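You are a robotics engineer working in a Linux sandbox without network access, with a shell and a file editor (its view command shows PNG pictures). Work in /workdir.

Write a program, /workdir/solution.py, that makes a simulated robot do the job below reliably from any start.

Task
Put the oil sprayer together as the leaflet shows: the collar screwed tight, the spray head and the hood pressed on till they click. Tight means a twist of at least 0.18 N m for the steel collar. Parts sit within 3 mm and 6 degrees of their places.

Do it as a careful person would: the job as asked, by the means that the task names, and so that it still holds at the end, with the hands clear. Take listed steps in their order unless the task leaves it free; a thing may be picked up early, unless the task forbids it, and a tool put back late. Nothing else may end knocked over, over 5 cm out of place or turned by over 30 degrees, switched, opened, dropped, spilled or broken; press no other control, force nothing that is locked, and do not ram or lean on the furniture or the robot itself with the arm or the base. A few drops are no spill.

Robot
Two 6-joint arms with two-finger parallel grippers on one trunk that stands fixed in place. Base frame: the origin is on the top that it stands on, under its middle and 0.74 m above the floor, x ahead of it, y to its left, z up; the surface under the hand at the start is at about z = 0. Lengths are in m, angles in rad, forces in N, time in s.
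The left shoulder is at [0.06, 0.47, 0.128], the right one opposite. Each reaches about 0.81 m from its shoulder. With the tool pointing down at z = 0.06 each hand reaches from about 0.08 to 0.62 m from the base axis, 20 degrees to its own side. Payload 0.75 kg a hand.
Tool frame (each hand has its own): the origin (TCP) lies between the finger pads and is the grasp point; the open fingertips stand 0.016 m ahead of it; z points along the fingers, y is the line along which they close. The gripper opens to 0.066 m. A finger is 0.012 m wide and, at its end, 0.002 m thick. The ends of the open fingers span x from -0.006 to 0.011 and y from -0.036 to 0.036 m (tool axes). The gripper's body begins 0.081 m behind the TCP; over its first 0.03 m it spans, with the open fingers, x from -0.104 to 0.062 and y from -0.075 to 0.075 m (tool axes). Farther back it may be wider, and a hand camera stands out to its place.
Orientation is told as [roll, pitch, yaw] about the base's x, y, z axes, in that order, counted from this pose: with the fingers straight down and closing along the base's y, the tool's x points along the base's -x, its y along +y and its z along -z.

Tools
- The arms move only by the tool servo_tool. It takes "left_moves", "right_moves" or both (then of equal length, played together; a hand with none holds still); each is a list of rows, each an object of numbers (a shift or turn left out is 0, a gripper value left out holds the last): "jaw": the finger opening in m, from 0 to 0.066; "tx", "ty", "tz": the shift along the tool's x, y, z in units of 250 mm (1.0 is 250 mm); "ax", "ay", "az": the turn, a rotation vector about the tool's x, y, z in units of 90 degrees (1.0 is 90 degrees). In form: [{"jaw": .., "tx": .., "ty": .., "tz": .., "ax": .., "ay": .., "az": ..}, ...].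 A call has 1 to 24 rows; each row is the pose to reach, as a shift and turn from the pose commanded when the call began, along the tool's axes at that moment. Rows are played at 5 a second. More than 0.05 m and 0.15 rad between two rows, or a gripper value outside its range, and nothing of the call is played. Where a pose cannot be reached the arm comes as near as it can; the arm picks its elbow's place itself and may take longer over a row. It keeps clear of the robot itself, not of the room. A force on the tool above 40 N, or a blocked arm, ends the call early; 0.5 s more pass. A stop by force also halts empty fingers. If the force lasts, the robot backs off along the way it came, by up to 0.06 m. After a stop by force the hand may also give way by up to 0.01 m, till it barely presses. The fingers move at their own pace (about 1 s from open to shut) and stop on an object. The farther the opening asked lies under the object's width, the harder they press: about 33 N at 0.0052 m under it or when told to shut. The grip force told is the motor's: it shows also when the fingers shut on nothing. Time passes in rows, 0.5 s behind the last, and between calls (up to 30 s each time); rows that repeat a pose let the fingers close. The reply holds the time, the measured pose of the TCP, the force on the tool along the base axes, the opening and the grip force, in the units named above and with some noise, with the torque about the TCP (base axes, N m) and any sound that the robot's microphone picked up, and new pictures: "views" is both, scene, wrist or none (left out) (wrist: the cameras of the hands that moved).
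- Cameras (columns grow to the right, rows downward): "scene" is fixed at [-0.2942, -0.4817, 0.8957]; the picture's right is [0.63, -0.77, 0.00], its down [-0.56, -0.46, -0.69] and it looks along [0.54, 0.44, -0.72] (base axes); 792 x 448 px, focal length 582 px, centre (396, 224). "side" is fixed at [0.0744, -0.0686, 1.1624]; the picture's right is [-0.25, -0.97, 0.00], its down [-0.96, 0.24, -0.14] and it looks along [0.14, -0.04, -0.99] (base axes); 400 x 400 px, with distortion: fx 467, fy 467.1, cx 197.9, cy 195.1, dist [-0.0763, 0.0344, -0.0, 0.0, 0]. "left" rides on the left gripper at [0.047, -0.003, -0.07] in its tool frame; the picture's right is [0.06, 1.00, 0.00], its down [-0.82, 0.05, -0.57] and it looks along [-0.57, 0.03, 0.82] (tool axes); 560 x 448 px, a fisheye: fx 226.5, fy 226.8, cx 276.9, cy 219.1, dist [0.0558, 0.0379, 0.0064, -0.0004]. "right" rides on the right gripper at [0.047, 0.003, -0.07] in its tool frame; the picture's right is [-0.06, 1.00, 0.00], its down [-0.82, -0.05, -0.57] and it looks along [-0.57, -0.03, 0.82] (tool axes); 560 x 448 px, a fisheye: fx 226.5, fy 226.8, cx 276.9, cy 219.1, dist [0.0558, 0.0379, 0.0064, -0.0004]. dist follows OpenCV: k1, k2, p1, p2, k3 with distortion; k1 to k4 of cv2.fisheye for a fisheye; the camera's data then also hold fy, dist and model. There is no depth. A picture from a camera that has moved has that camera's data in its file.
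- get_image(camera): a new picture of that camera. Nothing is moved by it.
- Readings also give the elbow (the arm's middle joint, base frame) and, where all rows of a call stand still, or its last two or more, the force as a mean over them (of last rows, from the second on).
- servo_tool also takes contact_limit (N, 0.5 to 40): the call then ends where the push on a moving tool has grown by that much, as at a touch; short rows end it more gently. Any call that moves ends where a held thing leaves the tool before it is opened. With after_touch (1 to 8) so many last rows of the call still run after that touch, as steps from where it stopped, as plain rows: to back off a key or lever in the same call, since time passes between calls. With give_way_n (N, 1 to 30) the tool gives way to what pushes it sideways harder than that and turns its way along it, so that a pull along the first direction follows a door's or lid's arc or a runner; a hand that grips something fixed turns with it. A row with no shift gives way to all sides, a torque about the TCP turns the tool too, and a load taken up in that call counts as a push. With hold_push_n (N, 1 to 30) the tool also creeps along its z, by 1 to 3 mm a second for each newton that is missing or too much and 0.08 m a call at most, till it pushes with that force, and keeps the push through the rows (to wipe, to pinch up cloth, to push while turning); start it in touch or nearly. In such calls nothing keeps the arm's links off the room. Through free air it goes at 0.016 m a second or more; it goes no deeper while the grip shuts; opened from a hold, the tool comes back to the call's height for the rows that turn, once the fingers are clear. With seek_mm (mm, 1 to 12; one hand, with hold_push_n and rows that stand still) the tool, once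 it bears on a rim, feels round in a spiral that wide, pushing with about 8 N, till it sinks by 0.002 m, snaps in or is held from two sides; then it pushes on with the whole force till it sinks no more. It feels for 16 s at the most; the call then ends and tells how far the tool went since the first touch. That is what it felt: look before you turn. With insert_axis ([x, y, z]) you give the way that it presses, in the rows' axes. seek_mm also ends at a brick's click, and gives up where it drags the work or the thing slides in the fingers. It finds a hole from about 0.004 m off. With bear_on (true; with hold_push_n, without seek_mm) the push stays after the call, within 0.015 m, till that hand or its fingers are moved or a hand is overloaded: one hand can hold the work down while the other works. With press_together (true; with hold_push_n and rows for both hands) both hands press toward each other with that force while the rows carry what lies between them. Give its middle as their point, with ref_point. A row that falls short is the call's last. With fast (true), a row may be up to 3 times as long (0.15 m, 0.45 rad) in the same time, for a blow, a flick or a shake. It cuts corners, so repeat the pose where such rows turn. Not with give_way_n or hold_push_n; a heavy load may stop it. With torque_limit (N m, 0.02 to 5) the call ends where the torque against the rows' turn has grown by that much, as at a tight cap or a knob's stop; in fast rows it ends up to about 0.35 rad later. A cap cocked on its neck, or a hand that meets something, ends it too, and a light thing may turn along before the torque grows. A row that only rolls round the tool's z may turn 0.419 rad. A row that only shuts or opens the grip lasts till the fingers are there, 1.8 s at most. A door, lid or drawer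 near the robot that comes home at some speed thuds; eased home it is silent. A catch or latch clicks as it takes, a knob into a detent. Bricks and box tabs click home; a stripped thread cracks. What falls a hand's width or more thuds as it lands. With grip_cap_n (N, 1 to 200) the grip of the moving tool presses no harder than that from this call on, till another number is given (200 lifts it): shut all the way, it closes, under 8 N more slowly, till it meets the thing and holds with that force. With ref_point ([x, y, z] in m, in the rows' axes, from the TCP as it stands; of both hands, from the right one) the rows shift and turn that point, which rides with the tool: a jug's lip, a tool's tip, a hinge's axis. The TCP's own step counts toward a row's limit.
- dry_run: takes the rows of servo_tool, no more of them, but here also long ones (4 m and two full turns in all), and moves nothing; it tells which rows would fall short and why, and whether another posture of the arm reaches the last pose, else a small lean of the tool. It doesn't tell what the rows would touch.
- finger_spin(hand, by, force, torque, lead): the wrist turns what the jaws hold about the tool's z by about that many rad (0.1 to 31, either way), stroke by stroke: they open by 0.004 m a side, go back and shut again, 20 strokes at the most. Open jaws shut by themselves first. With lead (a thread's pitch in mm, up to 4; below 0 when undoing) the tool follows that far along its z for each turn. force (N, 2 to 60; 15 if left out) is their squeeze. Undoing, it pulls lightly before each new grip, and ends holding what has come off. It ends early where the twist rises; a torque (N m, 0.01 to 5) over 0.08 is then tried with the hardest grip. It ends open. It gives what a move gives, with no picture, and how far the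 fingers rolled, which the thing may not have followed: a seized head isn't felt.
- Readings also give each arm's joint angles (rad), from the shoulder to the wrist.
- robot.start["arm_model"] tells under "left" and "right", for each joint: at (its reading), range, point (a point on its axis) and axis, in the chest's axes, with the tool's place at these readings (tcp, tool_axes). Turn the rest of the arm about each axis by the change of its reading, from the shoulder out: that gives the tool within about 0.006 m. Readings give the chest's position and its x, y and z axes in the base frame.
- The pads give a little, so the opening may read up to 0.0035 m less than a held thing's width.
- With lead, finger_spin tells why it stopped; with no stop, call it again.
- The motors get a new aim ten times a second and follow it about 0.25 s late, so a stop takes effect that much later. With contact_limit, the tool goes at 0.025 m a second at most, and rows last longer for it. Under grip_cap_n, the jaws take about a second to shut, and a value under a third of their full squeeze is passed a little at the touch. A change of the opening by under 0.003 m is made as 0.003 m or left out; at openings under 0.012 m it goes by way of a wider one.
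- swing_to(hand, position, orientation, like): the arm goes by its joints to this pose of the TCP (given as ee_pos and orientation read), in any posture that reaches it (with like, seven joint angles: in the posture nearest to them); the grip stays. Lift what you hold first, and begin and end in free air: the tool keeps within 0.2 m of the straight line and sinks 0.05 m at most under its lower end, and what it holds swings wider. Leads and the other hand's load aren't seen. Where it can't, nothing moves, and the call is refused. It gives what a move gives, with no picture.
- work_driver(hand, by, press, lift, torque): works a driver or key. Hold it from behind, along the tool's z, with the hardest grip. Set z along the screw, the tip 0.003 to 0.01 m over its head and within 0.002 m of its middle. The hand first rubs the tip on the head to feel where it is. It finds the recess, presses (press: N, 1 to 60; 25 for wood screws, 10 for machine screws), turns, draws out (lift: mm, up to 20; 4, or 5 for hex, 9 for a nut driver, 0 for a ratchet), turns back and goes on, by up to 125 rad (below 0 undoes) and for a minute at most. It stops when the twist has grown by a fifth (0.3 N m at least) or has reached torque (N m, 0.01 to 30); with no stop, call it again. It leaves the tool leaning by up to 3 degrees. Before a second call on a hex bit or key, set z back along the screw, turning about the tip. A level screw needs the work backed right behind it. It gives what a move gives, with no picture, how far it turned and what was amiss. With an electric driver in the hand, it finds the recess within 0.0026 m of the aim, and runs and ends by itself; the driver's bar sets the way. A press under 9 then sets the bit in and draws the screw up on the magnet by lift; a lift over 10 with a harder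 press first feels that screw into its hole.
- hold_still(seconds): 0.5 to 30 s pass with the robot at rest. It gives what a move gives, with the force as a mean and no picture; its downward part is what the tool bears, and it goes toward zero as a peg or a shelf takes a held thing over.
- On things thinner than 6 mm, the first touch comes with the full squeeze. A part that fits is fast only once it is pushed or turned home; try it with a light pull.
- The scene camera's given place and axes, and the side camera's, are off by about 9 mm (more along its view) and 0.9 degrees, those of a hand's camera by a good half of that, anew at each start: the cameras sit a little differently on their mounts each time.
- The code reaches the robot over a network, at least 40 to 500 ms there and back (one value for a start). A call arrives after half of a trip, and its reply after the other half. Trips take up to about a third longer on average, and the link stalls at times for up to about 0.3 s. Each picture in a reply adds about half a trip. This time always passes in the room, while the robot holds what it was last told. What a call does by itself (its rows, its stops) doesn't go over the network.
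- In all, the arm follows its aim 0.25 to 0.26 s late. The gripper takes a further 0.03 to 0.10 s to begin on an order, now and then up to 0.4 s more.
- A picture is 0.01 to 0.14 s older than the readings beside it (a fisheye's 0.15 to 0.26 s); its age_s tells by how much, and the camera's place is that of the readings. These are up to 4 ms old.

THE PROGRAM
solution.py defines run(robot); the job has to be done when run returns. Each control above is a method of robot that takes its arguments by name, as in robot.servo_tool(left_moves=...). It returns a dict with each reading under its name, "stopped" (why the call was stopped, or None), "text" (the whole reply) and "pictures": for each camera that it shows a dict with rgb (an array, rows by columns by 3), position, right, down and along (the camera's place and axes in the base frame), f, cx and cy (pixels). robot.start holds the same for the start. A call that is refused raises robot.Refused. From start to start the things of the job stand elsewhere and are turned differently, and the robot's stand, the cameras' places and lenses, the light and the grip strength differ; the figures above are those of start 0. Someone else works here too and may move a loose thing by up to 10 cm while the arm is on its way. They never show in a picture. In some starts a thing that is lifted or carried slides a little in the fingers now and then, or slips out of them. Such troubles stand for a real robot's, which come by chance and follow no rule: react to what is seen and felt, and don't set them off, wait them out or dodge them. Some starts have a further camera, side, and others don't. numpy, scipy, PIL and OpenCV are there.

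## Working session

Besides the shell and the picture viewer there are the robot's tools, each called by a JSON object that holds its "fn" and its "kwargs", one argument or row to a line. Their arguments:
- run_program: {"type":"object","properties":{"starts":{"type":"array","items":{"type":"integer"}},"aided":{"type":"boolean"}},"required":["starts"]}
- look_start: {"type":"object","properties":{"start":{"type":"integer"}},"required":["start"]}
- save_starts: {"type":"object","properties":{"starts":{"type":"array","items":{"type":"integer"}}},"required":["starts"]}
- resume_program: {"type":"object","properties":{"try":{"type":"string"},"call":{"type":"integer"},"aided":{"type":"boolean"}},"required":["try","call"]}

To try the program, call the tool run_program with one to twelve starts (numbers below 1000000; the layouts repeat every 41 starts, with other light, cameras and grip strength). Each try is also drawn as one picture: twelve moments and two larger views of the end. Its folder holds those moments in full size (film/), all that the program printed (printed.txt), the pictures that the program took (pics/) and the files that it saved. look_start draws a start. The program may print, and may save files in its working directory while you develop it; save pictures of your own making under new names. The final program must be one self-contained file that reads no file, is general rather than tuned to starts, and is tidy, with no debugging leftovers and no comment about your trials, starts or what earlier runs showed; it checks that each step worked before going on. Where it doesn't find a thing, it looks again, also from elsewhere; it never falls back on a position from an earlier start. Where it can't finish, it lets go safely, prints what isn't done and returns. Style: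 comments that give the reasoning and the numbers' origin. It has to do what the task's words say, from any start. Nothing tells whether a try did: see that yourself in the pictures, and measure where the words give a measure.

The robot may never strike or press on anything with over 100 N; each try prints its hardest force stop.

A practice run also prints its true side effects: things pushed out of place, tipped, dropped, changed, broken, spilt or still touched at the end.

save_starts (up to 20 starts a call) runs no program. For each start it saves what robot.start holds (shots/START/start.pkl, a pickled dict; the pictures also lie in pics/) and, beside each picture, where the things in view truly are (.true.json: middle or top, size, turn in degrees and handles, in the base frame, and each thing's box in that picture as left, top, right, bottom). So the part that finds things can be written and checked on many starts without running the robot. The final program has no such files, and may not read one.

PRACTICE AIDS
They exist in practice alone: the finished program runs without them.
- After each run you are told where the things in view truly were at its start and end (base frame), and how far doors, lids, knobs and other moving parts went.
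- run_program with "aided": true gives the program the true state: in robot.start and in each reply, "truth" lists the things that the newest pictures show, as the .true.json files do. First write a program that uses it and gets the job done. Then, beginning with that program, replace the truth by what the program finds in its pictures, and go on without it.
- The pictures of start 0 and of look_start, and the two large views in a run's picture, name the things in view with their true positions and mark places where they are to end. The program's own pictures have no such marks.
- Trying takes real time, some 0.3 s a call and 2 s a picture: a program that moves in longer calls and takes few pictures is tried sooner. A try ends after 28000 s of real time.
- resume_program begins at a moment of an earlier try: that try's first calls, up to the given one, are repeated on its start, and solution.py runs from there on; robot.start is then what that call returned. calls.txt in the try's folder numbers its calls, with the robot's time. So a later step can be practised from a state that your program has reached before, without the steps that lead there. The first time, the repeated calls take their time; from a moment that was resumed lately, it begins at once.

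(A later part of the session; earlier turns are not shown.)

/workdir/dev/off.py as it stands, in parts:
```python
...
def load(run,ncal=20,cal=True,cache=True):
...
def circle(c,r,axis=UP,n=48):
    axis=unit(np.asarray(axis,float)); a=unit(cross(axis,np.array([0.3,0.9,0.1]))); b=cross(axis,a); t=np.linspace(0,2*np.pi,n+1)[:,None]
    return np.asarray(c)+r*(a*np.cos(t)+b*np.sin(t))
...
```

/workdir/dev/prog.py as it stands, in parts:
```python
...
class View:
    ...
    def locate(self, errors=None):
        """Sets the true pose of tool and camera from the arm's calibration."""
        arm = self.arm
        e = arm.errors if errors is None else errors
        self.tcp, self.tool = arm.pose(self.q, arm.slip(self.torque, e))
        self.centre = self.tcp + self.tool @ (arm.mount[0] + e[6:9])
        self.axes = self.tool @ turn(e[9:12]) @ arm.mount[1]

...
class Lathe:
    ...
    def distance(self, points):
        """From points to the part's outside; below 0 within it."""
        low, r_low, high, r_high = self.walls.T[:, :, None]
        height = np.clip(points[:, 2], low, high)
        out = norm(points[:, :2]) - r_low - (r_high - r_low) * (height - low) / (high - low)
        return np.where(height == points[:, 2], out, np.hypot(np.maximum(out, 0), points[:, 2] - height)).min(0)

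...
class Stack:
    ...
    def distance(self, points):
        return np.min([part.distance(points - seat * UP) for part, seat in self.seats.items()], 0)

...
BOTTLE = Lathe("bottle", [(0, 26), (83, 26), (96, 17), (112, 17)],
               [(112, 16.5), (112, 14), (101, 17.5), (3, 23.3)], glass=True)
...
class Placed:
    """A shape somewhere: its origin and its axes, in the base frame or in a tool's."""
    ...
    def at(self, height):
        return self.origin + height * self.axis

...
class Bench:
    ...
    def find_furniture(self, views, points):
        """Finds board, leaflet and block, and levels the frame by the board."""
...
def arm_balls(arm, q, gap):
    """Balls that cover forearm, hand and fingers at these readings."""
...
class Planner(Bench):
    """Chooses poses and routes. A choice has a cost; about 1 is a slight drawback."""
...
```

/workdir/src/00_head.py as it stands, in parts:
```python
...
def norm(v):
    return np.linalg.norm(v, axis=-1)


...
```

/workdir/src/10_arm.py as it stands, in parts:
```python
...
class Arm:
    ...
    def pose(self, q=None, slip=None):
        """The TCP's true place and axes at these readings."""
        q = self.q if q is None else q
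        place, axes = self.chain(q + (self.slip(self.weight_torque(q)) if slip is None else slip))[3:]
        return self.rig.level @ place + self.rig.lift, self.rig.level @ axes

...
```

```bash
cd /workdir && cat src/40_search.py src/50_bench.py
```

```text
# ---------------------------------------------------------------- searching the table

CELL = 0.003
GRID = np.stack(np.meshgrid(np.arange(-0.06, 0.6, CELL), np.arange(-0.48, 0.48, CELL), indexing="ij"), -1)


class Chart:
    """The edges in several views, laid over each other on level planes. Only what truly
    lies at a plane's height falls on the same cells in all of them."""

    PIXELS, SPAN = 480, 3.0       # each view is redrawn as if looking straight down, 56 degrees to a side

    def __init__(self, views):
        self.views, self.planes = views, {}
        self.fields = [self.field(view) for view in views]

    def field(self, view):
        """Per pixel: the edge's direction as a doubled angle, the way to the bluer side, and a weight."""
        ticks = ((np.arange(self.PIXELS // 4) + 0.5) * 4 / self.PIXELS - 0.5) * self.SPAN
        rays = np.stack(np.broadcast_arrays(ticks[:, None], ticks[None], -1.0), -1)
        pixels = cv2.resize(view.project(view.centre + rays), (self.PIXELS, self.PIXELS))
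        image = np.log(cv2.GaussianBlur(sample(view.rgb, pixels).astype(np.float32), (0, 0), 0.7) + 30)
        dx, dy = cv2.Scharr(image, -1, 0, 1) / 32, cv2.Scharr(image, -1, 1, 0) / 32
        xx, yy, xy = dot(dx, dx), dot(dy, dy), dot(dx, dy)
        blue = np.dstack([dx[..., 2] - dx[..., 0], dy[..., 2] - dy[..., 0]])
        weight = cv2.erode(sample(view.free, pixels), np.ones((3, 3))) * cv2.resize(norm(rays) ** -3, pixels.shape[:2])
        return np.float32(np.dstack([np.dstack([xx - yy, 2 * xy]) / (xx + yy + 0.03 ** 2)[..., None],
                                     blue / (norm(blue) + 0.02)[..., None]]) * weight[..., None]), np.float32(weight)

    def plane(self, height):
        level = round(height / 0.004)
        if level not in self.planes:
            total, weights = 0, 0.3
            for view, (field, weight) in zip(self.views, self.fields):
                scale = self.PIXELS / self.SPAN / max(view.centre[2] - level * 0.004, 0.03)
                row, column = (GRID[0, 0] - view.centre[:2]) * scale + self.PIXELS / 2 - 0.5
                warp = np.array([[CELL * scale, 0, column], [0, CELL * scale, row]])
                how = dict(dsize=GRID.shape[1::-1], flags=cv2.INTER_LINEAR | cv2.WARP_INVERSE_MAP)
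                total = total + cv2.warpAffine(cv2.blur(field, (3, 3)), warp, **how)
                weights = weights + cv2.warpAffine(weight, warp, **how)
            self.planes[level] = np.ascontiguousarray((total / weights[..., None]).transpose(2, 0, 1))
        return self.planes[level]

    def match(self, thing):
        """How well the outline of a thing at x = y = 0, seen from above, suits each cell."""
        eye = np.array([0.0, 0.001, 0.3])
        size = max(getattr(thing.shape, "half", [0.0]))
        points, along, inside = thing.shape.outline(thing.local(eye), 0.005 + size / 15)
        points, along = thing.origin + points @ thing.axes.T, along @ thing.axes.T
        level = np.abs(along[:, 2]) < 0.6
        score = np.zeros(GRID.shape[:2], np.float32)
        for point, (x, y), side in zip(points[level], unit(along[level, :2]), inside[level]):
            kernel = np.float32([y * y - x * x, -2 * x * y, -side * y, side * x])
            i, j = np.round(point[:2] / CELL).astype(int)
            score += np.roll(np.tensordot(kernel, self.plane(point[2]), 1), (-i, -j), (0, 1))
        return score / level.sum()

    def peaks(self, things, allowed, count):
        """The best places for any of these things, 2 cm or more apart."""
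        scores = np.array([self.match(thing) for thing in things])
        best, found = np.where(allowed, scores.max(0), -1), []
        for _ in range(count):
            cell = np.unravel_index(best.argmax(), best.shape)
            if best[cell] > 0:
                thing = things[scores[:, cell[0], cell[1]].argmax()]
                found.append(Placed(thing.shape, thing.origin + np.r_[GRID[cell], 0], thing.axes, best[cell]))
            best[norm(GRID - GRID[cell]) < 0.02] = -1
        return found


def nearest_views(views, point, count=8):
    merit = [sample(view.free, view.project(point)[None, None])[0, 0] / norm(view.centre - point) for view in views]
    return [views[k] for k in np.argsort(merit)[::-1][:count] if merit[k] > 0]


# ---------------------------------------------------------------- what stands where

# Poses from which a hand looks over the table: x, y to its own side, z, yaw toward the
# other side, lean, and a tip sideways. They move every joint, as the calibration needs.
SURVEY = [(0.22, 0.30, 0.24, 0.0, 0.0, 0.0), (0.24, 0.18, 0.20, -0.6, 0.5, 0.3), (0.26, 0.20, 0.20, 0.0, 0.5, 0.4),
          (0.27, 0.03, 0.21, 0.1, -0.1, -0.1), (0.27, 0.10, 0.20, 0.7, 0.4, 0.0), (0.24, 0.30, 0.21, 0.9, -0.5, 0.0),
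          (0.26, 0.10, 0.20, 1.6, 0.5, 0.0), (0.20, 0.04, 0.24, 2.1, 0.0, 0.0), (0.28, -0.02, 0.20, 2.7, 0.5, 0.0),
          (0.29, 0.23, 0.20, 3.2, 0.5, -0.3)]
EASY = np.array([0, 0, 0, 0, 1.5, 0])      # picks the posture with the wrist bent down
# The ways in which each part is looked for, with a weight that favours the usual one.
# An upside-down head or hood has the outline of a standing one.
WAYS = {BOTTLE: {STANDING: 1.0}, FILTER: {STANDING: 1.0, LYING: 0.8}, PUMP: {LYING: 1.0, STANDING: 1.0},
        COLLAR: {STANDING: 1.0, INVERTED: 0.7, LYING: 0.7}, HEAD: {STANDING: 1.0, LYING: 0.8},
        HOOD: {STANDING: 1.0, LYING: 0.8}}
LEAFLET_SLOPE = 0.58      # it leans back by 30 degrees


def survey_angles(arm, x, y, z, yaw, lean, tip):
    return arm.solve(np.array([x, y * arm.side, z]), attitude(-arm.side * yaw, lean) @ rx(arm.side * tip), EASY)


def way_of(thing):
    return LYING if abs(thing.axis[2]) < 0.5 else STANDING if thing.axis[2] > 0 else INVERTED


def hollow(thing, views):
    """How much darker the middle of a cap's foot is than its rim, less the same at its top
    (as logarithms): above 0 if the opening is where the model has it."""
    angle = np.linspace(0, 2 * np.pi, 12, endpoint=False)
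    ring = np.c_[np.cos(angle), np.sin(angle), 0 * angle] @ thing.axes.T
    bore, rim = thing.shape.rings[-1, 1], thing.shape.radius
    votes = [0.0]
    for view in views:
        for height, side in ((0, 1), (thing.shape.length, -1)):
            centre = thing.at(height)
            pixels = view.project(centre + np.array([0.4 * bore, (bore + rim) / 2])[:, None, None] * ring)
            if -side * unit(view.centre - centre) @ thing.axis > 0.35 and sample(view.free, pixels).min() > 0:
                inner, outer = np.log(np.median(sample(view.rgb, pixels).mean(-1), 1) + 10)
                votes.append(side * (outer - inner - 0.2))
    return np.sum(votes)


class Bench:
    """The things on the table, as last seen."""

    def __init__(self, rig):
        self.rig, self.things, self.leaflet = rig, {}, None

    def find_furniture(self, views, points):
        """Finds board, leaflet and block, and levels the frame by the board."""
        anywhere = np.ones(GRID.shape[:2], bool)
        board = Chart(views).peaks([Placed(BOARD, np.zeros(3), rz(yaw)) for yaw in np.arange(-0.3, 0.31, 0.02)], anywhere, 1)[0]
        board = fit(board, views, freedom(np.diag([0.004, 0.004, 0.003]), np.diag([0.01, 0.01, 0.015])), board.origin)
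        if board.quality < 0.3:
            raise Trouble("the board was not found")
        self.rig.level = turn(cross(board.axis, UP))
        self.rig.lift = board.origin * [1, 1, 0] - self.rig.level @ board.origin
        self.things[BOARD] = board.carried(self.rig.lift, self.rig.level)
        for view in views:
            view.locate()
        # The leaflet's print gives hundreds of matched points on one sloping plane.
        x, y, z = (points @ self.rig.level.T + self.rig.lift).T
        above = (z > 0.03) & (z < 0.26) & (x > 0.3) & (np.abs(y) < 0.4)
        planes = [(np.sum(np.abs(feet - foot) < 0.005), foot, slant) for slant in np.linspace(-0.2, 0.2, 11)
                  for feet in [(x - LEAFLET_SLOPE * z - slant * y)[above]] for foot in np.arange(0.25, 0.7, 0.003)]
        self.leaflet = max(planes)[1:]
        chart = Chart(views)
        block = chart.peaks([Placed(BLOCK, BOARD_TOP * UP, rz(yaw)) for yaw in np.arange(0, 2 * np.pi, 0.1)], anywhere, 1)[0]
        self.things[BLOCK] = fit(block, nearest_views(views, block.middle),
                                 freedom(np.diag([0.004, 0.004, 0.001]), [0.06 * UP]), block.origin)
        return chart

    def floor(self, spots):
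        """The height of the table or the board under these spots."""
        spots = np.asarray(spots)[..., :2]
        board = self.things[BOARD]
        return BOARD_TOP * (np.abs((spots - board.origin[:2]) @ board.axes[:2, :2]) < BOARD.half).all(-1)

    def room(self, balls, without=(), ground=True):
        """The gap between each ball (x, y, z, radius) and the nearest thing."""
        points = balls[:, :3]
        x, y, z = points.T
        foot, slant = self.leaflet
        # The mast stands at the origin and leans back from 0.2 m up.
        gaps = [(foot + slant * y + LEAFLET_SLOPE * z - x) / np.hypot(1, LEAFLET_SLOPE),
                np.hypot(x + 0.3 * np.maximum(z - 0.2, 0), y) - 0.055]
        gaps += [thing.distance(points) for shape, thing in self.things.items() if shape not in (BOARD, *without)]
        if ground:
            gaps += [z, self.things[BOARD].distance(points)]
        return np.min(gaps, 0) - balls[:, 3]

    def screens(self, part):
        """The other parts that may hide this one."""
        return [thing for shape, thing in self.things.items() if shape in PARTS[1:] and shape is not part]

    def refit(self, thing, views, doubt=0.003):
        """Fits a part that rests on something."""
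        turns = [30 * doubt * UP, 0.03 * thing.axes[:, 1]] if way_of(thing) == LYING else []
        thing = fit(thing, nearest_views(views, thing.middle), freedom(np.diag([doubt, doubt, 0.001]), turns),
                    thing.middle, self.screens(thing.shape))
        # A cap looks alike from both ends but for its opening.
        if thing.shape in (HEAD, HOOD) and hollow(thing, views) < 0:
            thing = Placed(thing.shape, thing.at(thing.shape.length), thing.axes @ ry(np.pi), thing.quality)
        return thing

    def search(self, part, chart):
        """Looks for a part in all the ways in which it can rest; None if it is not seen."""
        cells = np.c_[GRID.reshape(-1, 2), np.full((GRID.size // 2, 2), [0.03, 0.0])]
        allowed = (self.room(cells, (part, BLOCK), ground=False) > 0).reshape(GRID.shape[:2])
        for arm in self.rig.arms:
            allowed &= norm(GRID - arm.shoulder[:2]) > 0.15
        found = []
        for way, prior in WAYS[part].items():
            yaws = np.arange(0, 2 * np.pi, min(0.015 / part.length, 0.4)) if way == LYING else [0.0]
            for level in (0.0, BOARD_TOP):
                for guess in chart.peaks([resting(part, way, level * UP, yaw) for yaw in yaws],
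                                         allowed & (self.floor(GRID) == level), 2):
                    thing = self.refit(guess, chart.views)
                    found.append((prior * thing.quality * guess.quality, thing))
        merit, thing = max(found, key=lambda pair: pair[0])
        return thing, merit
```

```bash
cd /workdir && cat src/60_plan.py src/70_job.py dev/t4.py dev/rec.py dev/t_util.py build.py
```

```text
# ---------------------------------------------------------------- planning

PAD = np.array([0.0025, 0.0, 0.010])      # where the pads touch: on their middle line, 6 mm from the tips
HOVER = 0.05      # a hand comes down on a part, and takes it up, over this height

# Balls (x, y, z, radius) that cover the hand behind the fingers with 5 mm to spare: the
# jaws' rail, their motor, the camera, the box opposite it, the wrist.
HAND_BODY = np.array([(x, y, -0.086, 0.019) for x in (-0.008, 0.008) for y in np.linspace(-0.063, 0.063, 7)]
                     + [(-0.013, 0, -0.114, 0.036), (0.05, 0, -0.082, 0.019), (0.032, 0, -0.1, 0.024),
                        (-0.088, 0, -0.117, 0.039), (-0.055, 0, -0.12, 0.026), (0, 0, -0.16, 0.048), (0, 0, -0.2, 0.05)])
_SECTIONS = np.array([[(x, y, z) for x in (x0, (x0 + x1) / 2, x1) for y in ys] for z, x0, x1, ys in FINGER])
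FINGER_POINTS = np.concatenate([np.linspace(a, b, 2, endpoint=False) for a, b in zip(_SECTIONS, _SECTIONS[1:])]).reshape(-1, 3)


class Grip:
    """A way to hold a part: at this height and width (mm), the fingers' direction this many
    degrees from its axis at least and at most. `drop`: how far above its seat it is let
    go (mm), so that the fingers stay over the bottle's rim."""

    def __init__(self, height, width, least, most, drop=0):
        self.height, self.width, self.drop = height / 1000, width / 1000, drop / 1000
        self.angles = [np.radians(a) for a in range(-180, 180, 10) if least <= abs(a) <= most]
        self.opening = min(self.width + 0.018, OPEN)

    def held(self, part, angle):
        axes = ry(np.pi + angle)
        return Placed(part, PAD - self.height * axes[:, 2], axes)


GRIPS = {BOTTLE: [Grip(103.5, 33, 0, 40)],
         FILTER: [Grip(87, 33, 0, 30, drop=15), Grip(68, 24, 50, 100, drop=37)],      # flange, tube
         PUMP: [Grip(99, 16, 0, 80, drop=1), Grip(72, 16.5, 70, 100, drop=28)],       # hub, body
         COLLAR: [Grip(9.5, 44, 0, 180)], HEAD: [Grip(9.5, 20, 0, 180)], HOOD: [Grip(20, 38, 0, 180)]}


def skin(thing):
    """Points all over a part, as balls without radius."""
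    part = thing.shape
    rings = np.r_[part.profile, (part.walls[:, :2] + part.walls[:, 2:]) / 2]
    angle = np.linspace(0, 2 * np.pi, 8, endpoint=False)[:, None]
    points = np.dstack(np.broadcast_arrays(rings[:, 1] * np.cos(angle), rings[:, 1] * np.sin(angle), rings[:, 0]))
    points = thing.origin + points.reshape(-1, 3) @ thing.axes.T
    return np.c_[points, 0 * points[:, 0]]


def arm_balls(arm, q, gap):
    """Balls that cover forearm, hand and fingers at these readings."""
    place, axes = arm.pose(q)
    finger = np.c_[FINGER_POINTS + [0, gap / 2, 0], 0 * FINGER_POINTS[:, 0]]
    balls = np.r_[HAND_BODY, finger, finger * [1, -1, 1, 1]]
    balls[:, :3] = place + balls[:, :3] @ axes.T
    elbow, wrist = arm.chain(q)[:2]
    return np.r_[balls, np.c_[np.linspace(elbow, wrist, 6), np.full(6, 0.045)]]


def apart(balls, others):
    return (norm(balls[:, None, :3] - others[:, :3]) - others[:, 3]).min(1) - balls[:, 3]


def tool_poses(thing, held):
    """The tool's poses, all round a part's axis, at which it holds the part like this."""
    for spin in np.linspace(0, 2 * np.pi, 24, endpoint=False):
        axes = thing.axes @ rz(spin) @ held.axes.T
        yield thing.origin - axes @ held.origin, axes


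def strain(arm, q):
    """How awkward a posture is: nearly stretched, the wrist nearly straight or much
    twisted, or a joint near its end."""
    spare = np.minimum(q - arm.limit[:, 0], arm.limit[:, 1] - q)
    return (3 * max(0.9 - q[2], 0) + 6 * max(0.35 - abs(q[4]), 0) + 0.2 * abs(q[3]) + 0.05 * abs(q[5])
            + 3 * np.maximum(0.3 - spare, 0).sum())


def parked(arm):
    """Readings with the arm folded above its own side of the table."""
    return np.array([-0.35 * arm.side, -0.55, 1.95, 0.0, 1.74, 0.0])


DETOURS = [(0.06, 0.0), (0.12, 0.0), (0.19, 0.0), (0.0, 0.07), (0.06, 0.11)]


def drawn_back(arm, q, rise, back):
    """Readings with the tool higher and back along its fingers, and as much nearer to the
    shoulder as the reach demands."""
    place, axes = arm.pose(q)
    inward = unit((arm.shoulder - place) * [1, 1, 0])
    for pull in np.arange(0, 0.2, 0.02):
        moved = arm.solve(place + rise * UP - back * axes[:, 2] + pull * inward, axes, q)
        if moved is not None and moved[2] > min(q[2], 0.8) - 0.05:
            return moved
    return q


class Planner(Bench):
    """Chooses poses and routes. A choice has a cost; about 1 is a slight drawback."""

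    def stance(self, arm, poses, gap, rise=HOVER, without=(), others=()):
        """The best of these poses to come down to from `rise` higher: cost, place, axes and
        the readings up there. `others`: balls to keep clear of, too."""
        best = np.inf, None, None, None
        for place, axes in poses:
            top = arm.solve(place + rise * UP, axes, EASY, 0.1)
            low = None if top is None else arm.solve(place, axes, top, 0.1)
            if low is None or np.abs(top - low).max() > 0.3 + 6 * rise:
                continue
            cost = max(strain(arm, top), strain(arm, low)) + 3 * abs(axes[2, 1])
            if cost < best[0]:
                balls = arm_balls(arm, low, gap)
                swept = np.concatenate([balls + [0, 0, up, 0] for up in np.linspace(0, rise, 3)])
                room = min(self.room(swept, without, ground=False).min(), apart(balls, others).min() if len(others) else 1)
                # The fingertips have to come close to what a part rests on, so that gap counts less.
                ground = min(self.things[BOARD].distance(balls[:, :3]) - balls[:, 3]).clip(max=min(balls[:, 2] - balls[:, 3]))
                cost += 0.02 / room + 0.005 / ground if min(room, ground) > 0.0015 else np.inf
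                best = min(best, (cost, place, axes, top), key=lambda choice: choice[0])
        return best

    def route(self, arm, goal):
        """The shortest route that leaves room, by way of poses above or behind both ends, or
        of the parking pose; None if there is none."""
        other = self.rig.other(arm)
        others = arm_balls(other, other.q, other.gap)
        stops = [arm.q, goal, parked(arm)] + [drawn_back(arm, q, rise, back) for q in (arm.q, goal) for rise, back in DETOURS]

        def room(q):
            balls = arm_balls(arm, q, arm.gap)
            if arm.load:
                balls = np.r_[balls, skin(arm.load.carried(*arm.pose(q)))]
            return min(self.room(balls).min(), apart(balls[::2], others[::2]).min())

        least = min(room(arm.q) - 0.003, room(goal) - 0.003, 0.003)

        @cache
        def leg(a, b):
            path = arm.joint_path(stops[b], stops[a]) if np.abs(stops[b] - stops[a]).max() > 1e-3 else []
            gaps = np.array([room(q) for q in path])
            return 0.1 * len(path) + np.sum(np.where(gaps > least, (np.maximum(0.025 - gaps, 0) / 0.015) ** 3, np.inf)), path

        count, best = len(DETOURS), (np.inf, None)
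        routes = [(0, first, *middle, last, 1) for first in (0, *range(3, 3 + count)) for middle in ((), (2,))
                  for last in (1, *range(3 + count, 3 + 2 * count))]
        for route in routes:
            cost, path = 0.0, []
            for a, b in zip(route, route[1:]):
                if a != b and cost < best[0]:
                    # A row's rest at each corner keeps the arm from cutting it.
                    cost, path = cost + leg(a, b)[0] + 0.3, path + leg(a, b)[1] + [stops[b]]
            best = min(best, (cost, path), key=lambda choice: choice[0])
            if best[0] < 0.11 * len(path):
                break
        return best[1]

    def plan(self, thing, goal, rise, without=()):
        """The best arm and grip to take a part from where it rests to `goal`, coming down on
        that from `rise` higher: cost, arm, grip, the part in the hand, and the two stances."""
        part, best = thing.shape, (np.inf,)
        choices = [(grip, angle) for grip in GRIPS[part] for angle in grip.angles]
        for arm, (grip, angle) in product(self.rig.arms, choices):
            held = grip.held(part, angle)
            cost, stances = 0.1 * 1000 * grip.drop / 2, []
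            for at, up, drop in ((thing, HOVER, 0), (goal, rise, grip.drop * bool(without))):
                # Of all poses, those count whose fingers point at most level, and the steeper the better.
                poses = [pose for pose in tool_poses(at.moved(drop * UP), held) if pose[1][2, 2] < 0.1 and abs(pose[1][2, 1]) < 0.3]
                if poses and cost < best[0]:
                    stances.append(self.stance(arm, poses, grip.opening, up - drop, (part, *without)))
                    cost += stances[-1][0] + 2 * (1 + max(pose[1][2, 2] for pose in poses))
            if len(stances) == 2 and cost < best[0]:
                best = cost, arm, grip, held, *stances
        return best

# ---------------------------------------------------------------- handling

class Hands(Planner):
    """The moves that the job is made of."""

    def travel(self, arm, goal):
        path = self.route(arm, goal)
        if path is None:
            raise Trouble(f"no free way for the {arm.name} arm")
        arm.follow(path)

    def park(self, arm):
        goal = parked(arm)
        if np.abs(arm.q - goal).max() > 0.1:
            self.travel(arm, goal)

    def pick(self, arm, grip, held, stance):
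        """Looks again from just above a part, takes it and lifts it."""
        part = held.shape
        _, place, axes, top = stance
        arm.jaws(grip.opening)
        self.travel(arm, top)
        views, thing = [], self.things[part]
        for height, doubt in ((0.015, 0.004), (0.0, 0.0015)):
            views.append(arm.look())
            seen = self.refit(thing, views, doubt)
            say('pick',part.name,'q %.2f'%seen.quality,(seen.middle-thing.middle)*1000,way_of(seen))
            if way_of(thing) == LYING:
                axes = turn(cross(thing.axis, seen.axis)) @ axes
            thing = self.things[part] = seen
            place = thing.at(grip.height) - axes @ PAD
            arm.line(place + height * UP, axes, 0.012)
        arm.settle(place, axes); st(arm,'at')
        arm.jaws(0.0); st(arm,'gripped')
        if abs(arm.gap + 0.0015 - grip.width) > 0.0035:
            raise Trouble(f"the {part.name} is not between the fingers")
        arm.load = held
        del self.things[part]
        v=arm.look(); self.inhand(arm,[v],'gripped')
        arm.line(place + HOVER * UP, axes, 0.012)
        v=arm.look(); self.inhand(arm,[v],'lifted')

    def inhand(self,arm,views,tag,doubt=0.002):
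        place,axes=arm.pose(); th=arm.load.carried(place,axes)
        f=fit(th,views,freedom([doubt*axes[:,0],0.0007*axes[:,1],doubt*axes[:,2]],[0.015*axes[:,0],0.05*axes[:,1]]),place+axes@PAD,[Placed(Fingers(arm.gap),place,axes)] if views[0].arm is not arm else [])
        g=f.gripped(place,axes); h=arm.load.local(PAD)[2]
        say('inhand',tag,'q %.2f'%f.quality,(g.at(h)-arm.load.at(h))*1000,'turn',np.degrees(cross(arm.load.axis,g.axis)))
        return g

    def lookouts(self, arm, point, others):
        """Two postures in which a hand's camera is level with a point and sees it from
        directions well apart. `others`: balls to keep clear of."""
        found = []
        for yaw, lean, far in product(np.arange(0, 2 * np.pi, 0.2), (-0.9, -1.2, -1.5), (0.135, 0.165)):
            axes = attitude(yaw, lean)
            place = point - far * rz(yaw)[:, 0] + 0.01 * UP - axes @ arm.mount[0]
            cost, _, _, q = self.stance(arm, [(place, axes)], OPEN, 0, others=others)
            if q is not None:
                found.append((cost + 30 * far, yaw, q))
        if not found:
            raise Trouble("there is no place to watch from")
        first, second = min(product(found, repeat=2),
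                            key=lambda two: two[0][0] + two[1][0] + 1.5 / (np.sin(two[0][1] - two[1][1]) ** 2 + 0.05))
        say('lookouts',round(first[1],1),round(second[1],1))
        return sorted((first[2], second[2]), key=lambda q: norm(q - arm.q))

    def free_spot(self):
        """Where the bottle is best worked on: in easy reach of both hands, with room round it."""
        spots = np.array([(x, y, BOARD_TOP) for x in np.arange(0.13, 0.32, 0.01) for y in np.arange(-0.08, 0.081, 0.01)])
        room = self.room(np.c_[spots + 0.015 * UP, 0 * spots[:, 0]], (BOTTLE,), ground=False) - BOTTLE.radius
        far = np.max([norm((spots - arm.shoulder)[:, :2]) for arm in self.rig.arms], 0)
        cost = (0.03 / np.maximum(room, 1e-4) + 50 * np.maximum(far - 0.51, 0) + 30 * np.maximum(0.2 - spots[:, 0], 0)
                + 2 * norm(spots - self.things[BOTTLE].origin))
        cost[self.things[BOARD].distance(spots - UP) > -0.04] = np.inf
        return spots[cost.argmin()]
SEAT={BOTTLE:0.0,FILTER:0.020,PUMP:0.027,COLLAR:0.105,HEAD:0.136,HOOD:0.119}
ENTRY={FILTER:0.112,PUMP:0.114,COLLAR:0.144,HEAD:0.144,HOOD:0.155}
def survey(rig):
    views=[]
    for arm in rig.arms: arm.follow(arm.joint_path(parked(arm)))
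    for arm in rig.arms:
        for s in SURVEY:
            arm.follow(arm.joint_path(survey_angles(arm,*s))); views.append(arm.look())
        arm.follow(arm.joint_path(parked(arm)))
    pts,good=calibrate(rig.arms,views)
    return views,pts
def begin(robot):
    rig=Rig(robot); views,pts=survey(rig); J=Hands(rig); ch=J.find_furniture(views,pts)
    for part in (HOOD,HEAD,FILTER,BOTTLE,PUMP,COLLAR):
        J.things[part],m=J.search(part,ch)
    return J
def shift(J,part,goal):
    c,arm,grip,held,a,b=J.plan(J.things[part],goal,HOVER); say('shift',part.name,goal.origin,c,arm.name)
    J.park(J.rig.other(arm)); J.pick(arm,grip,held,a); J.travel(arm,b[3])
    arm.line(b[1]+0.01*UP,b[2],0.012); arm.line(b[1]+0.0005*UP,b[2],0.004); st(arm,'down')
    arm.jaws(grip.opening); arm.load=None; arm.line(b[1]+HOVER*UP,b[2],0.012,jaw=OPEN)
    f=J.refit(goal,[arm.look()],0.002); say('set down q %.2f'%f.quality,(f.origin-goal.origin)*1000); J.things[part]=f
def fingers(arm): return Placed(Fingers(arm.gap),*arm.pose())
def miss(arm,place,axes,point=np.zeros(3)):
    p,R=arm.pose(); return (place+axes@point-p-R@point)*1000
def sidefit(J,arm,sides,tag,doubt=0.003):
    s=J.things[BOTTLE]; F=[fingers(arm)]
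    if len(sides)==1:
        ray=unit((s.origin-sides[0].centre)*[1,1,0]); sh=[doubt*cross(ray,UP),0.0003*ray,0.002*UP]
    else: sh=np.diag([doubt,doubt,0.002])
    f=fit(s,sides,freedom(sh),s.at(0.11),F); J.things[BOTTLE]=f
    place,axes=arm.pose(); th=arm.load.carried(place,axes)
    g=fit(th,sides,freedom(sh,[0.015*axes[:,0],0.04*axes[:,1]]),th.origin+0.3*(place-th.origin),F+[f]); arm.load=g.gripped(place,axes)
    say(tag,'stack q %.2f'%f.quality,(f.origin-s.origin)*1000,'held q %.2f'%g.quality,(g.origin-th.origin)*1000,'foot',f.local(g.origin)*1000,'tilt',np.degrees(g.axis[:2]))
    FITS.append((len(REC.log)-1,[(x.shape.name,getattr(x.shape,'seats',None) and {p.name:h for p,h in x.shape.seats.items()},x.origin,x.axes) for x in(f,g)])); pickle.dump(FITS,open('fits.pkl','wb'))
FITS=[]
def aimed(J,arm,height):
    axes=turn(cross(arm.pose()[1]@arm.load.axis,UP))@arm.pose()[1]
    return J.things[BOTTLE].origin+height*UP-axes@arm.load.origin,axes
def bring(J,part):
    foot=J.things[BOTTLE].origin; goal=Placed(part,foot+SEAT[part]*UP,np.eye(3)); rise=ENTRY[part]+0.012-SEAT[part]
    c,arm,grip,held,a,b=J.plan(J.things[part],goal,rise,[BOTTLE]); say('mount',part.name,c,arm.name,grip.height,held.axis)
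    w=J.rig.other(arm); J.park(w); J.pick(arm,grip,held,a)
    J.travel(arm,b[3]); arm.load=J.inhand(arm,[arm.look()],'over')
    others=np.concatenate([arm_balls(arm,q,arm.gap)[::2] for q in (b[3],arm.solve(b[1],b[2],b[3]))])
    sides=[]
    for q in J.lookouts(w,foot+ENTRY[part]*UP,others):
        J.travel(w,q); sides.append(w.look())
    sidefit(J,arm,sides,'two')
    arm.line(*aimed(J,arm,ENTRY[part]+0.005),0.004); arm.settle(*aimed(J,arm,ENTRY[part]+0.003),arm.load.origin,0.0004,0.0012); sidefit(J,arm,[w.look()],'aimed',0.001)
    return arm,w,grip
def drop_in(J,part,deeper=0.0):
    arm,w,grip=bring(J,part); P=aimed(J,arm,SEAT[part]+grip.drop+0.008)
    arm.line(*P,0.005); say('miss',miss(arm,*P,arm.load.origin)); P=aimed(J,arm,SEAT[part]+grip.drop-deeper)
    arm.line(*P,0.003); say('miss',miss(arm,*P,arm.load.origin),arm.force); sidefit(J,arm,[w.look()],'in',0.001)
    arm.jaws(grip.opening+0.004); arm.load=None; arm.line(P[0]+0.06*UP,P[1],0.012,jaw=OPEN); own=arm.look(); side=w.look(); s=J.things[BOTTLE]; goal=Placed(part,s.at(SEAT[part]),np.eye(3))
    f=fit(goal,[side],freedom(np.diag([0.001,0.001,0.003]),[[0.02,0,0],[0,0.02,0]]),goal.at(part.length),[s])
    say('seated q %.2f'%f.quality,(f.at(part.length)-goal.at(part.length))*1000,f.axis)
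    J.things[BOTTLE]=Placed(Stack({**s.shape.seats,part:SEAT[part]}),s.origin,s.axes)
    J.park(w); J.park(arm)
@recorded
def run(robot):
    J=begin(robot)
    shift(J,BOTTLE,resting(BOTTLE,STANDING,J.free_spot()))
    s=J.things[BOTTLE]; J.things[BOTTLE]=Placed(Stack({BOTTLE:0.0}),s.origin,s.axes)
    drop_in(J,FILTER); drop_in(J,PUMP); drop_in(J,COLLAR)

import pickle, traceback, sys, time, os, glob
np.set_printoptions(precision=4,suppress=True,linewidth=200)
class Rec:
    def __init__(s,robot):
        s.robot=robot; s.start=robot.start; s.Refused=robot.Refused; s.f=open('out.txt','w'); s.t=time.time(); s.old=[]
        if REPLAY:
            s.old=pickle.load(open(glob.glob('/workdir/runs/'+REPLAY[0]+'*/log.pkl')[0],'rb'))[:REPLAY[1]+1]; s.start=s.old[0][2]
        s.log=[('start',{},s.start)]
    def __getattr__(s,n):
        def f(**k):
            if len(s.log)<len(s.old):
                n0,k,r=s.old[len(s.log)]
                assert n0==n,('replay differs',len(s.log),n0,n)
            else:
                try: r=getattr(s.robot,n)(**k)
                except s.Refused as e: say('   REFUSED',n,e); raise
            s.log.append((n,k,r))
            extra=''
            more={x:r[x] for x in r if not x.startswith(('left_','right_','chest','left joints','right joints')) and x not in('stopped','text','time_s','pictures','taken','truth')}
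            if r.get('stopped') or extra or more: say('   #%d %s stopped=%s %s %s'%(len(s.log)-1,n,r.get('stopped'),extra,more))
            return r
        return f
    def save(s): pickle.dump(s.log,open('log.pkl','wb')); say('real time',round(time.time()-s.t))
REC=None
def say(*a): print('[%d]'%(len(REC.log)-1) if REC else '',*a,file=REC.f if REC else sys.stdout,flush=True)
def recorded(fn):
    def run(robot):
        global REC
        REC=Rec(robot)
        try: fn(REC)
        except Exception: say(traceback.format_exc()); print('EXC',traceback.format_exc()[-300:])
        finally: REC.save()
    return run
def radial(arm,p): return np.arctan2(p[1]-arm.shoulder[1],p[0]-arm.shoulder[0])
lean=attitude
def st(arm,tag=''):
    p,R=arm.pose(); say(tag,arm.name,'p',p*1000,'z',R[:,2],'gap',round(arm.gap*1000,1),'f',arm.force,'grip',arm.rig.reply[arm.name+'_grasp_force'])
"""python3 build.py [run:call] [tail.py ...]: concatenates src/ (and dev tails) into solution.py"""
import glob,sys
t=''.join(open(f).read() for f in sorted(glob.glob('/workdir/src/*.py')))
open('/workdir/dev/prog.py','w').write(t)
args=sys.argv[1:]
if args:
    rp=None
    if ':' in args[0]: a,b=args.pop(0).split(':'); rp=(a,int(b))
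    t+=f'\nREPLAY={rp!r}\n'
for a in args: t+='\n'+open(a).read()
open('/workdir/solution.py','w').write(t.rstrip('\n')+'\n')
compile(t,'s','exec')
```

```bash
cd /workdir && cat dev/off.py dev/lay41.py && ls runs | tail -20 && ls runs/013_start22 runs/013_start22/film && tail -20 runs/013_start22/out.txt && tail -12 runs/013_start26/out.txt
```

```text
import sys,pickle,json,glob,os,re
sys.path.insert(0,'/workdir/dev'); sys.path.insert(0,'/workdir')
from prog import *
import prog; prog.say=print
from PIL import Image
np.set_printoptions(precision=4,suppress=True,linewidth=200)
class Fake:
    def __init__(s,start): s.start=start
def truth(start):
    d={}
    for f in glob.glob(f'/workdir/shots/{start if start<60 else start%41}/pics/*.true.json'):
        for t in json.load(open(f))['things']: d[t['name'].split()[-1]]=t
    return d
def load(run,ncal=20,cal=True,cache=True):
    if not run.startswith('/'): run=glob.glob(f'/workdir/runs/{run}*')[0]
    log=pickle.load(open(run+'/log.pkl','rb'))
    if isinstance(log[0],dict): log=[('x',{},r) for r in log]
    if 'arm_model' not in log[0][2]: log.insert(0,('start',{},pickle.load(open('/workdir/shots/'+run.split('start')[-1]+'/start.pkl','rb'))))
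    rig=Rig(Fake(log[0][2])); views=[]
    for k,(n,kw,r) in enumerate(log[1:],1):
        if 'left_ee_pos' in r:
            rig.reply=r
            for a in rig.arms: a.read()
        for a in rig.arms:
            if a.name in r.get('pictures',{}):
                v=View(a,r['pictures'][a.name]); v.k=k; v.both=[(b.q.copy(),b.gap) for b in rig.arms]; views.append(v)
    pts=None
    if cal:
        f=run+'/cal.pkl'
        if cache and os.path.exists(f):
            st,pts=pickle.load(open(f,'rb'))
            for a,s in zip(rig.arms,st): a.errors,a.mount=s
        else:
            pts,good=calibrate(rig.arms,views[:ncal]); pickle.dump(([(a.errors,a.mount) for a in rig.arms],pts),open(f,'wb'))
        for v in views: v.locate()
    rig.log=log; rig.start=int(run.split('start')[-1]); rig.dir=run
    return rig,views,pts
def circle(c,r,axis=UP,n=48):
    axis=unit(np.asarray(axis,float)); a=unit(cross(axis,np.array([0.3,0.9,0.1]))); b=cross(axis,a); t=np.linspace(0,2*np.pi,n+1)[:,None]
    return np.asarray(c)+r*(a*np.cos(t)+b*np.sin(t))
def crop(view,pt,half,size=300,curves=(),gain=1.0):
    """crop of +-half px about the projection of pt with curves drawn"""
    c=view.project(np.asarray(pt,float)); s=size/(2*half)
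    M=np.array([[s,0,size/2-0.5-s*c[0]],[0,s,size/2-0.5-s*c[1]]])
    im=cv2.warpAffine(view.rgb,M,(size,size),flags=cv2.INTER_CUBIC)
    if gain!=1: im=np.clip(im*float(gain),0,255).astype('u1')
    cols=[(255,0,0),(0,0,255),(0,200,0),(255,0,255),(0,200,200)]
    for k,cu in enumerate(curves):
        p=view.project(cu)*s+M[:,2]
        for x in p: cv2.circle(im,(int(x[0]*16),int(x[1]*16)),10,cols[k%5],-1,cv2.LINE_AA,4)
    return im
def show(ims,cols,out='/workdir/v.png',labels=None):
    from mont import mont
    mont([Image.fromarray(i) for i in ims],out,cols,labels)
def rect(view,o,ex,ey,xr,yr,s=4,step=10,gain=1.0,gamma=1.0,curves=()):
    """picture on the plane o+x*ex+y*ey (mm ranges), s px per mm"""
    x=np.arange(xr[0]*s,xr[1]*s)/s; y=np.arange(yr[0]*s,yr[1]*s)/s
    P=view.project(o+x[None,:,None]/1000*ex+y[:,None,None]/1000*ey).astype('f4')
    im=cv2.remap(view.rgb,P[...,0],P[...,1],cv2.INTER_CUBIC)
    im=np.clip(255*(im/255.*gain)**gamma,0,255).astype('u1')
    if step:
        for gx in range(int(np.ceil(xr[0]/step))*step,int(xr[1]),step):
            cv2.putText(im,str(gx),(int((gx-xr[0])*s)-8,im.shape[0]-4),0,0.33,(255,255,0))
            for gy in range(int(np.ceil(yr[0]/step))*step,int(yr[1]),step):
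                cv2.circle(im,(int((gx-xr[0])*s),int((gy-yr[0])*s)),1,(255,0,0) if gx and gy else (0,255,255),-1)
        for gy in range(int(np.ceil(yr[0]/step))*step,int(yr[1]),step): cv2.putText(im,str(gy),(0,int((gy-yr[0])*s)+3),0,0.33,(255,255,0))
    return im
def other_pose(rig,v):
    i=1-rig.arms.index(v.arm); return rig.arms[i].pose(v.both[i][0])
NAMES=dict(bottle=BOTTLE,tube=FILTER,pump=PUMP,collar=COLLAR,head=HEAD,hood=HOOD)
def true_pose(t,part):
    c=np.array(t['centre']); tilt=t['tilt']
    if part is PUMP and tilt>45: return [resting(part,LYING,np.r_[c[:2],0.012],np.radians(t['yaw'])+k*np.pi/2) for k in range(4)]
    axes=ry(np.pi if tilt>135 else 0)
    return [Placed(part,c-part.length/2*axes[:,2],axes)]
def best_views(views,p,n=8):
    sc=[sample(v.free,v.project(p)[None,None])[0,0]/norm(v.centre-p) for v in views]
    return [views[i] for i in np.argsort(sc)[::-1][:n] if sc[i]>0]
def outline_pts(th,v,step=0.002):
    p,a,ins=th.shape.outline(th.local(v.centre),step); p=th.origin+p@th.axes.T
    return [p[ins!=0],p[ins==0]]
def draw(th,v,size=200,half=None):
    L=getattr(th.shape,'length',0.15); c=th.at(L/2) if hasattr(th.shape,'length') else th.origin
    d=norm(c-v.centre); half=half or 227*(0.55*np.hypot(L,2*getattr(th.shape,'radius',0.03))+0.006)/d
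    return crop(v,c,half,size,outline_pts(th,v,half*d/227/14))
SURV=[0,1,6,9,10,14,15,26,27,28,34,38]
def surv(s): return load(f'/workdir/runs/010_start{s}')
from off import *
import time
def bench(s):
    rig=Rig(Fake(pickle.load(open('/workdir/shots/0/start.pkl','rb')))); T=truth(s); B=Planner(rig)
    for a in rig.arms: a.q=np.array([-a.side*0.35,-0.55,1.95,0,1.74,0])
    if 'board' in T: b=np.array(T['board']['centre'])
    elif 'block' in T: b=np.array(T['block']['centre'])-[0,0.17,0]
    else: b=np.array({17:[0.26,-0.1,0],29:[0.26,-0.1,0],34:[0.26,-0.1,0]}[s])
    b[2]=0; B.things[BOARD]=Placed(BOARD,b,np.eye(3)); B.leaflet=(b[0]+0.158,0.0)
    B.things[BLOCK]=Placed(BLOCK,b+[0,0.17,0.012],np.eye(3))
    for n,part in NAMES.items():
        th=true_pose(T[n],part); B.things[part]=th[3] if len(th)>1 else th[0]
    return B
SEAT={FILTER:0.020,PUMP:0.027,COLLAR:0.105,HEAD:0.136,HOOD:0.119}
RISE={FILTER:0.104,PUMP:0.1,COLLAR:0.05,HEAD:0.025,HOOD:0.05}
if __name__=='__main__':
  for s in range(int(sys.argv[1]),41,2):
    B=bench(s); t0=time.time(); o=[]; spot=np.array([0.22,0,0.012])
    p=B.plan(B.things[BOTTLE],resting(BOTTLE,STANDING,spot),HOVER); o.append('%.1f'%p[0]); del B.things[BOTTLE]
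    for part in PARTS[1:]:
        p=B.plan(B.things[part],Placed(part,spot+SEAT[part]*UP,np.eye(3)),RISE[part],PARTS[:PARTS.index(part)])
        o.append('%s %.1f'%(part.name[:4],p[0])+(' %s h%d a%d'%(p[1].name[0],p[2].height*1000,round(np.degrees(np.arctan2(-p[3].axis[0],-p[3].axis[2])))) if len(p)>1 else '')); del B.things[part]
    print(s,*o,round(time.time()-t0,1),sep=' | ')
010_start0
010_start1
010_start10
010_start14
010_start15
010_start26
010_start27
010_start28
010_start34
010_start38
010_start6
010_start9
011_start0
012_start0
012_start22
012_start26
012_start8
013_start0
013_start22
013_start26
runs/013_start22:
calls.txt
film
film.png
fits.pkl
log.pkl
out.txt
pics
printed.txt
solution.py

runs/013_start22/film:
00_0s.png
01_21s.png
02_35s.png
03_54s.png
04_74s.png
05_95s.png
06_119s.png
07_140s.png
08_172s.png
09_208s.png
10_231s.png
11_268s.png
               ~~~~~^^^^^^^^
  File "solution.py", line 1242, in bring
    w=J.rig.other(arm); J.park(w); J.pick(arm,grip,held,a)
                                   ~~~~~~^^^^^^^^^^^^^^^^^
  File "solution.py", line 1113, in pick
    arm.line(place + height * UP, axes, 0.012)
    ~~~~~~~~^^^^^^^^^^^^^^^^^^^^^^^^^^^^^^^^^^
  File "solution.py", line 244, in line
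    self.follow(path, **options)
    ~~~~~~~~~~~^^^^^^^^^^^^^^^^^
  File "solution.py", line 207, in follow
    self.servo([row(start_axes.T @ (place - start), turn_of(start_axes.T @ axes), jaw) for place, axes in poses],
    ~~~~~~~~~~^^^^^^^^^^^^^^^^^^^^^^^^^^^^^^^^^^^^^^^^^^^^^^^^^^^^^^^^^^^^^^^^^^^^^^^^^^^^^^^^^^^^^^^^^^^^^^^^^^^
               **options)
               ^^^^^^^^^^
  File "solution.py", line 214, in servo
    raise Trouble(f"the {self.name} arm was stopped: {stop}")
<run_path>.Trouble: the right arm was stopped: stopped in row 5 (right hand): the force on the tool passed its limit at 42 N (the readings are from after the stop); the commanded pose is now the measured one

[116] real time 312
    arm.follow(path)
    ~~~~~~~~~~^^^^^^
  File "solution.py", line 207, in follow
    self.servo([row(start_axes.T @ (place - start), turn_of(start_axes.T @ axes), jaw) for place, axes in poses],
    ~~~~~~~~~~^^^^^^^^^^^^^^^^^^^^^^^^^^^^^^^^^^^^^^^^^^^^^^^^^^^^^^^^^^^^^^^^^^^^^^^^^^^^^^^^^^^^^^^^^^^^^^^^^^^
               **options)
               ^^^^^^^^^^
  File "solution.py", line 214, in servo
    raise Trouble(f"the {self.name} arm was stopped: {stop}")
<run_path>.Trouble: the left arm was stopped: stopped in row 8 (right hand): the force on the tool passed its limit at 40 N (the readings are from after the stop) (hand on the other arm); the commanded pose is now the measured one

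[161] real time 397
```

View /workdir/start0/pics/000_scene.png

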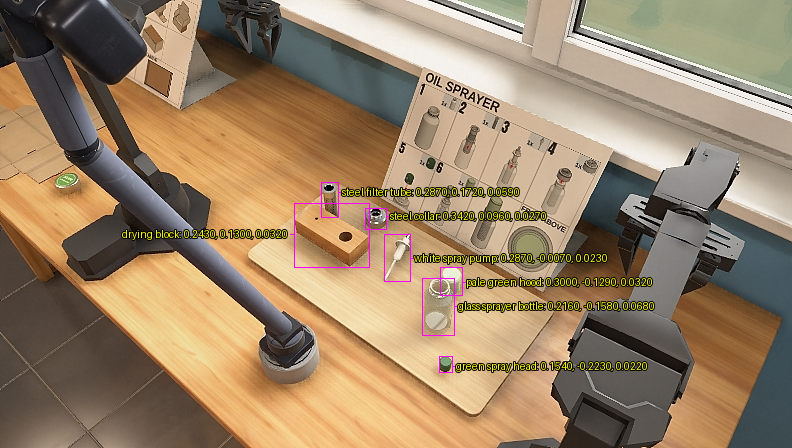

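```bash
cd /workdir && python3 build.py && cat > dev/b1.py <<'E'
from off import *
def full(run):
    rig,views,pts=load(run); B=Planner(rig); B.find_furniture(views[:20],pts)
    for v in views: v.locate()
    return rig,views,B
if __name__=='__main__':
    rig,views,B=full('013_start22')
    a=rig.arms[1]; print(a.q,a.gap); p,R=a.pose(); print(p,R)
    bt=Placed(BOTTLE,[0.197,-0.019,0.012],np.eye(3))
    balls=arm_balls(a,a.q,a.gap); d=bt.distance(balls[:,:3])-balls[:,3]; k=np.argsort(d)[:3]; print(d[k],(balls[k,:3]-p)@R,balls[k,3])
    print('bottle rim in tool',(circle(bt.at(0.112),0.017,n=12)-p)@R)
    print('bottle shoulder in tool',(circle(bt.at(0.083),0.026,n=12)-p)@R)
    print(rig.log[-1][2]['text'][:1500])
    rig,views,B=full('013_start26')
    a,b=rig.arms; A=arm_balls(a,a.q,a.gap); Bb=arm_balls(b,b.q,b.gap); d=norm(A[:,None,:3]-Bb[:,:3])-A[:,None,3]-Bb[:,3]
    for k in np.argsort(d.ravel())[:3]:
        i,j=np.unravel_index(k,d.shape); print(d[i,j],(A[i,:3]-a.pose()[0])@a.pose()[1],(Bb[j,:3]-b.pose()[0])@b.pose()[1])
    print(rig.log[-1][2]['text'][:1500])
E
cd dev && python3 b1.py; grep -n "set down\|mount\|shift" ../runs/013_start22/out.txt
```

```text
[ 1.0995  0.3763  1.6629  0.0817  0.7306 -0.1685] 0.034
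[ 0.2778 -0.0065  0.0682] [[-0.324  -0.9362  0.136 ]
 [-0.8574  0.3513  0.3761]
 [-0.3999  0.0052 -0.9165]]
[0.0012 0.0026 0.0047] [[ 0.008  0.063 -0.086]
 [ 0.028  0.043 -0.042]
 [ 0.008  0.042 -0.086]] [0.019 0.    0.019]
bottle rim in tool [[ 0.0152  0.0886 -0.067 ]
 [ 0.0229  0.086  -0.0704]
 [ 0.0284  0.0795 -0.0728]
 [ 0.0301  0.0709 -0.0736]
 [ 0.0277  0.0625 -0.0726]
 [ 0.0218  0.0565 -0.0701]
 [ 0.0139  0.0546 -0.0667]
 [ 0.0062  0.0572 -0.0633]
 [ 0.0008  0.0636 -0.0609]
 [-0.001   0.0722 -0.06  ]
 [ 0.0014  0.0806 -0.061 ]
 [ 0.0073  0.0866 -0.0636]
 [ 0.0152  0.0886 -0.067 ]]
bottle shoulder in tool [[ 0.0271  0.0974 -0.0405]
 [ 0.0389  0.0934 -0.0457]
 [ 0.0473  0.0836 -0.0494]
 [ 0.05    0.0705 -0.0506]
 [ 0.0463  0.0576 -0.0491]
 [ 0.0372  0.0484 -0.0452]
 [ 0.0252  0.0454 -0.04  ]
 [ 0.0134  0.0494 -0.0348]
 [ 0.0051  0.0593 -0.0311]
 [ 0.0023  0.0724 -0.0299]
 [ 0.006   0.0853 -0.0314]
 [ 0.0151  0.0944 -0.0353]
 [ 0.0271  0.0974 -0.0405]]
time_s: 267.6
left_ee_pos: [0.2382, 0.4045, 0.2667]
left_orientation: [-0.007, -0.004, -0.347]
left_force: [2.9, -0.8, 5.2]
left_wrist_torque: [0.12, 0.24, 0.05]
left_finger_gap: 0.066
left_grasp_force: 0.1
left_joint angles: [0.346, -0.552, 0.0, 1.95, 0.007, 1.74, -0.002]
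left_elbow: [-0.04, 0.5058, 0.4151]
right_ee_pos: [0.2801, -0.0142, 0.0642]
right_orientation: [0.012, -0.377, 1.215]
right_force: [3.7, 3.8, 3.8]
right_wrist_torque: [-0.1, 0.65, 0.15]
right_finger_gap: 0.034
right_grasp_force: 0.0
right_joint angles: [1.1, 0.375, 0.0, 1.663, 0.082, 0.731, -0.169]
right_elbow: [0.1349, -0.3222, 0.3849]
right joints allow a turn about the tool's z of: [3.142, -2.793]
chest position: [-0.0001, -0.0, 0.1281]
chest axes: [[1.0, 0.0, 0.0], [0.0, 1.0, 0.0], [0.0, 0.0, 1.0]]
stops so far: 1, the hardest at 42 N
stopped in row 5 (right hand): the force on the tool passed its limit at 42 N (the readings are from after the stop); the commanded pose is now the measured one
-0.026231777010578133 [-0.088 -0.    -0.117] [-0.088 -0.    -0.117]
0.01653454967251281 [-0.088 -0.    -0.117] [-0.055  0.    -0.12 ]
0.01807359285671952 [-0.055  0.    -0.12 ] [-0.088 -0.    -0.117]
time_s: 356.2
left_ee_pos: [0.241, 0.054, 0.1447]
left_orientation: [-0.684, -0.866, -1.499]
left_force: [-7.9, 6.0, -1.0]
left_wrist_torque: [0.11, -0.33, 0.27]
left_finger_gap: 0.0656
left_grasp_force: 0.1
left_joint angles: [0.77, 0.332, 0.0, 1.751, 1.11, 1.304, -1.522]
left_elbow: [0.1712, 0.363, 0.3919]
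right_ee_pos: [0.2559, -0.0294, 0.1969]
right_orientation: [-0.014, -0.016, 1.051]
right_force: [-0.5, -3.2, -1.2]
right_wrist_torque: [-0.07, 0.11, 0.08]
right_finger_gap: 0.0425
right_grasp_force: 33.3
right_joint angles: [1.159, 0.436, 0.0, 1.065, -0.016, 1.63, 0.106]
right_elbow: [0.1319, -0.3049, 0.3749]
left joints allow a turn about the tool's z of: [1.396, -4.538]
chest position: [-0.0001, 0.0, 0.128]
chest axes: [[1.0, 0.0, 0.0], [0.0, 1.0, 0.0], [0.0, 0.0, 1.0]]
stops so far: 1, the hardest at 40 N
stopped in row 8 (right hand): the force on the tool passed its limit at 40 N (the readings are from after the stop) (hand on the other arm); the commanded pose is now the measured one
1:[46] shift bottle [ 0.2   -0.02   0.012] 0.5407989499447903 right
10:[69] set down q 0.21 [0.3489 0.7281 1.4274]
11:[69] mount filter tube 1.7098323903569101 left 0.087 [-0.1736  0.     -0.9848]
27:[110] mount pump 3.208775508998836 right 0.099 [ 0.866  0.    -0.5  ]
```

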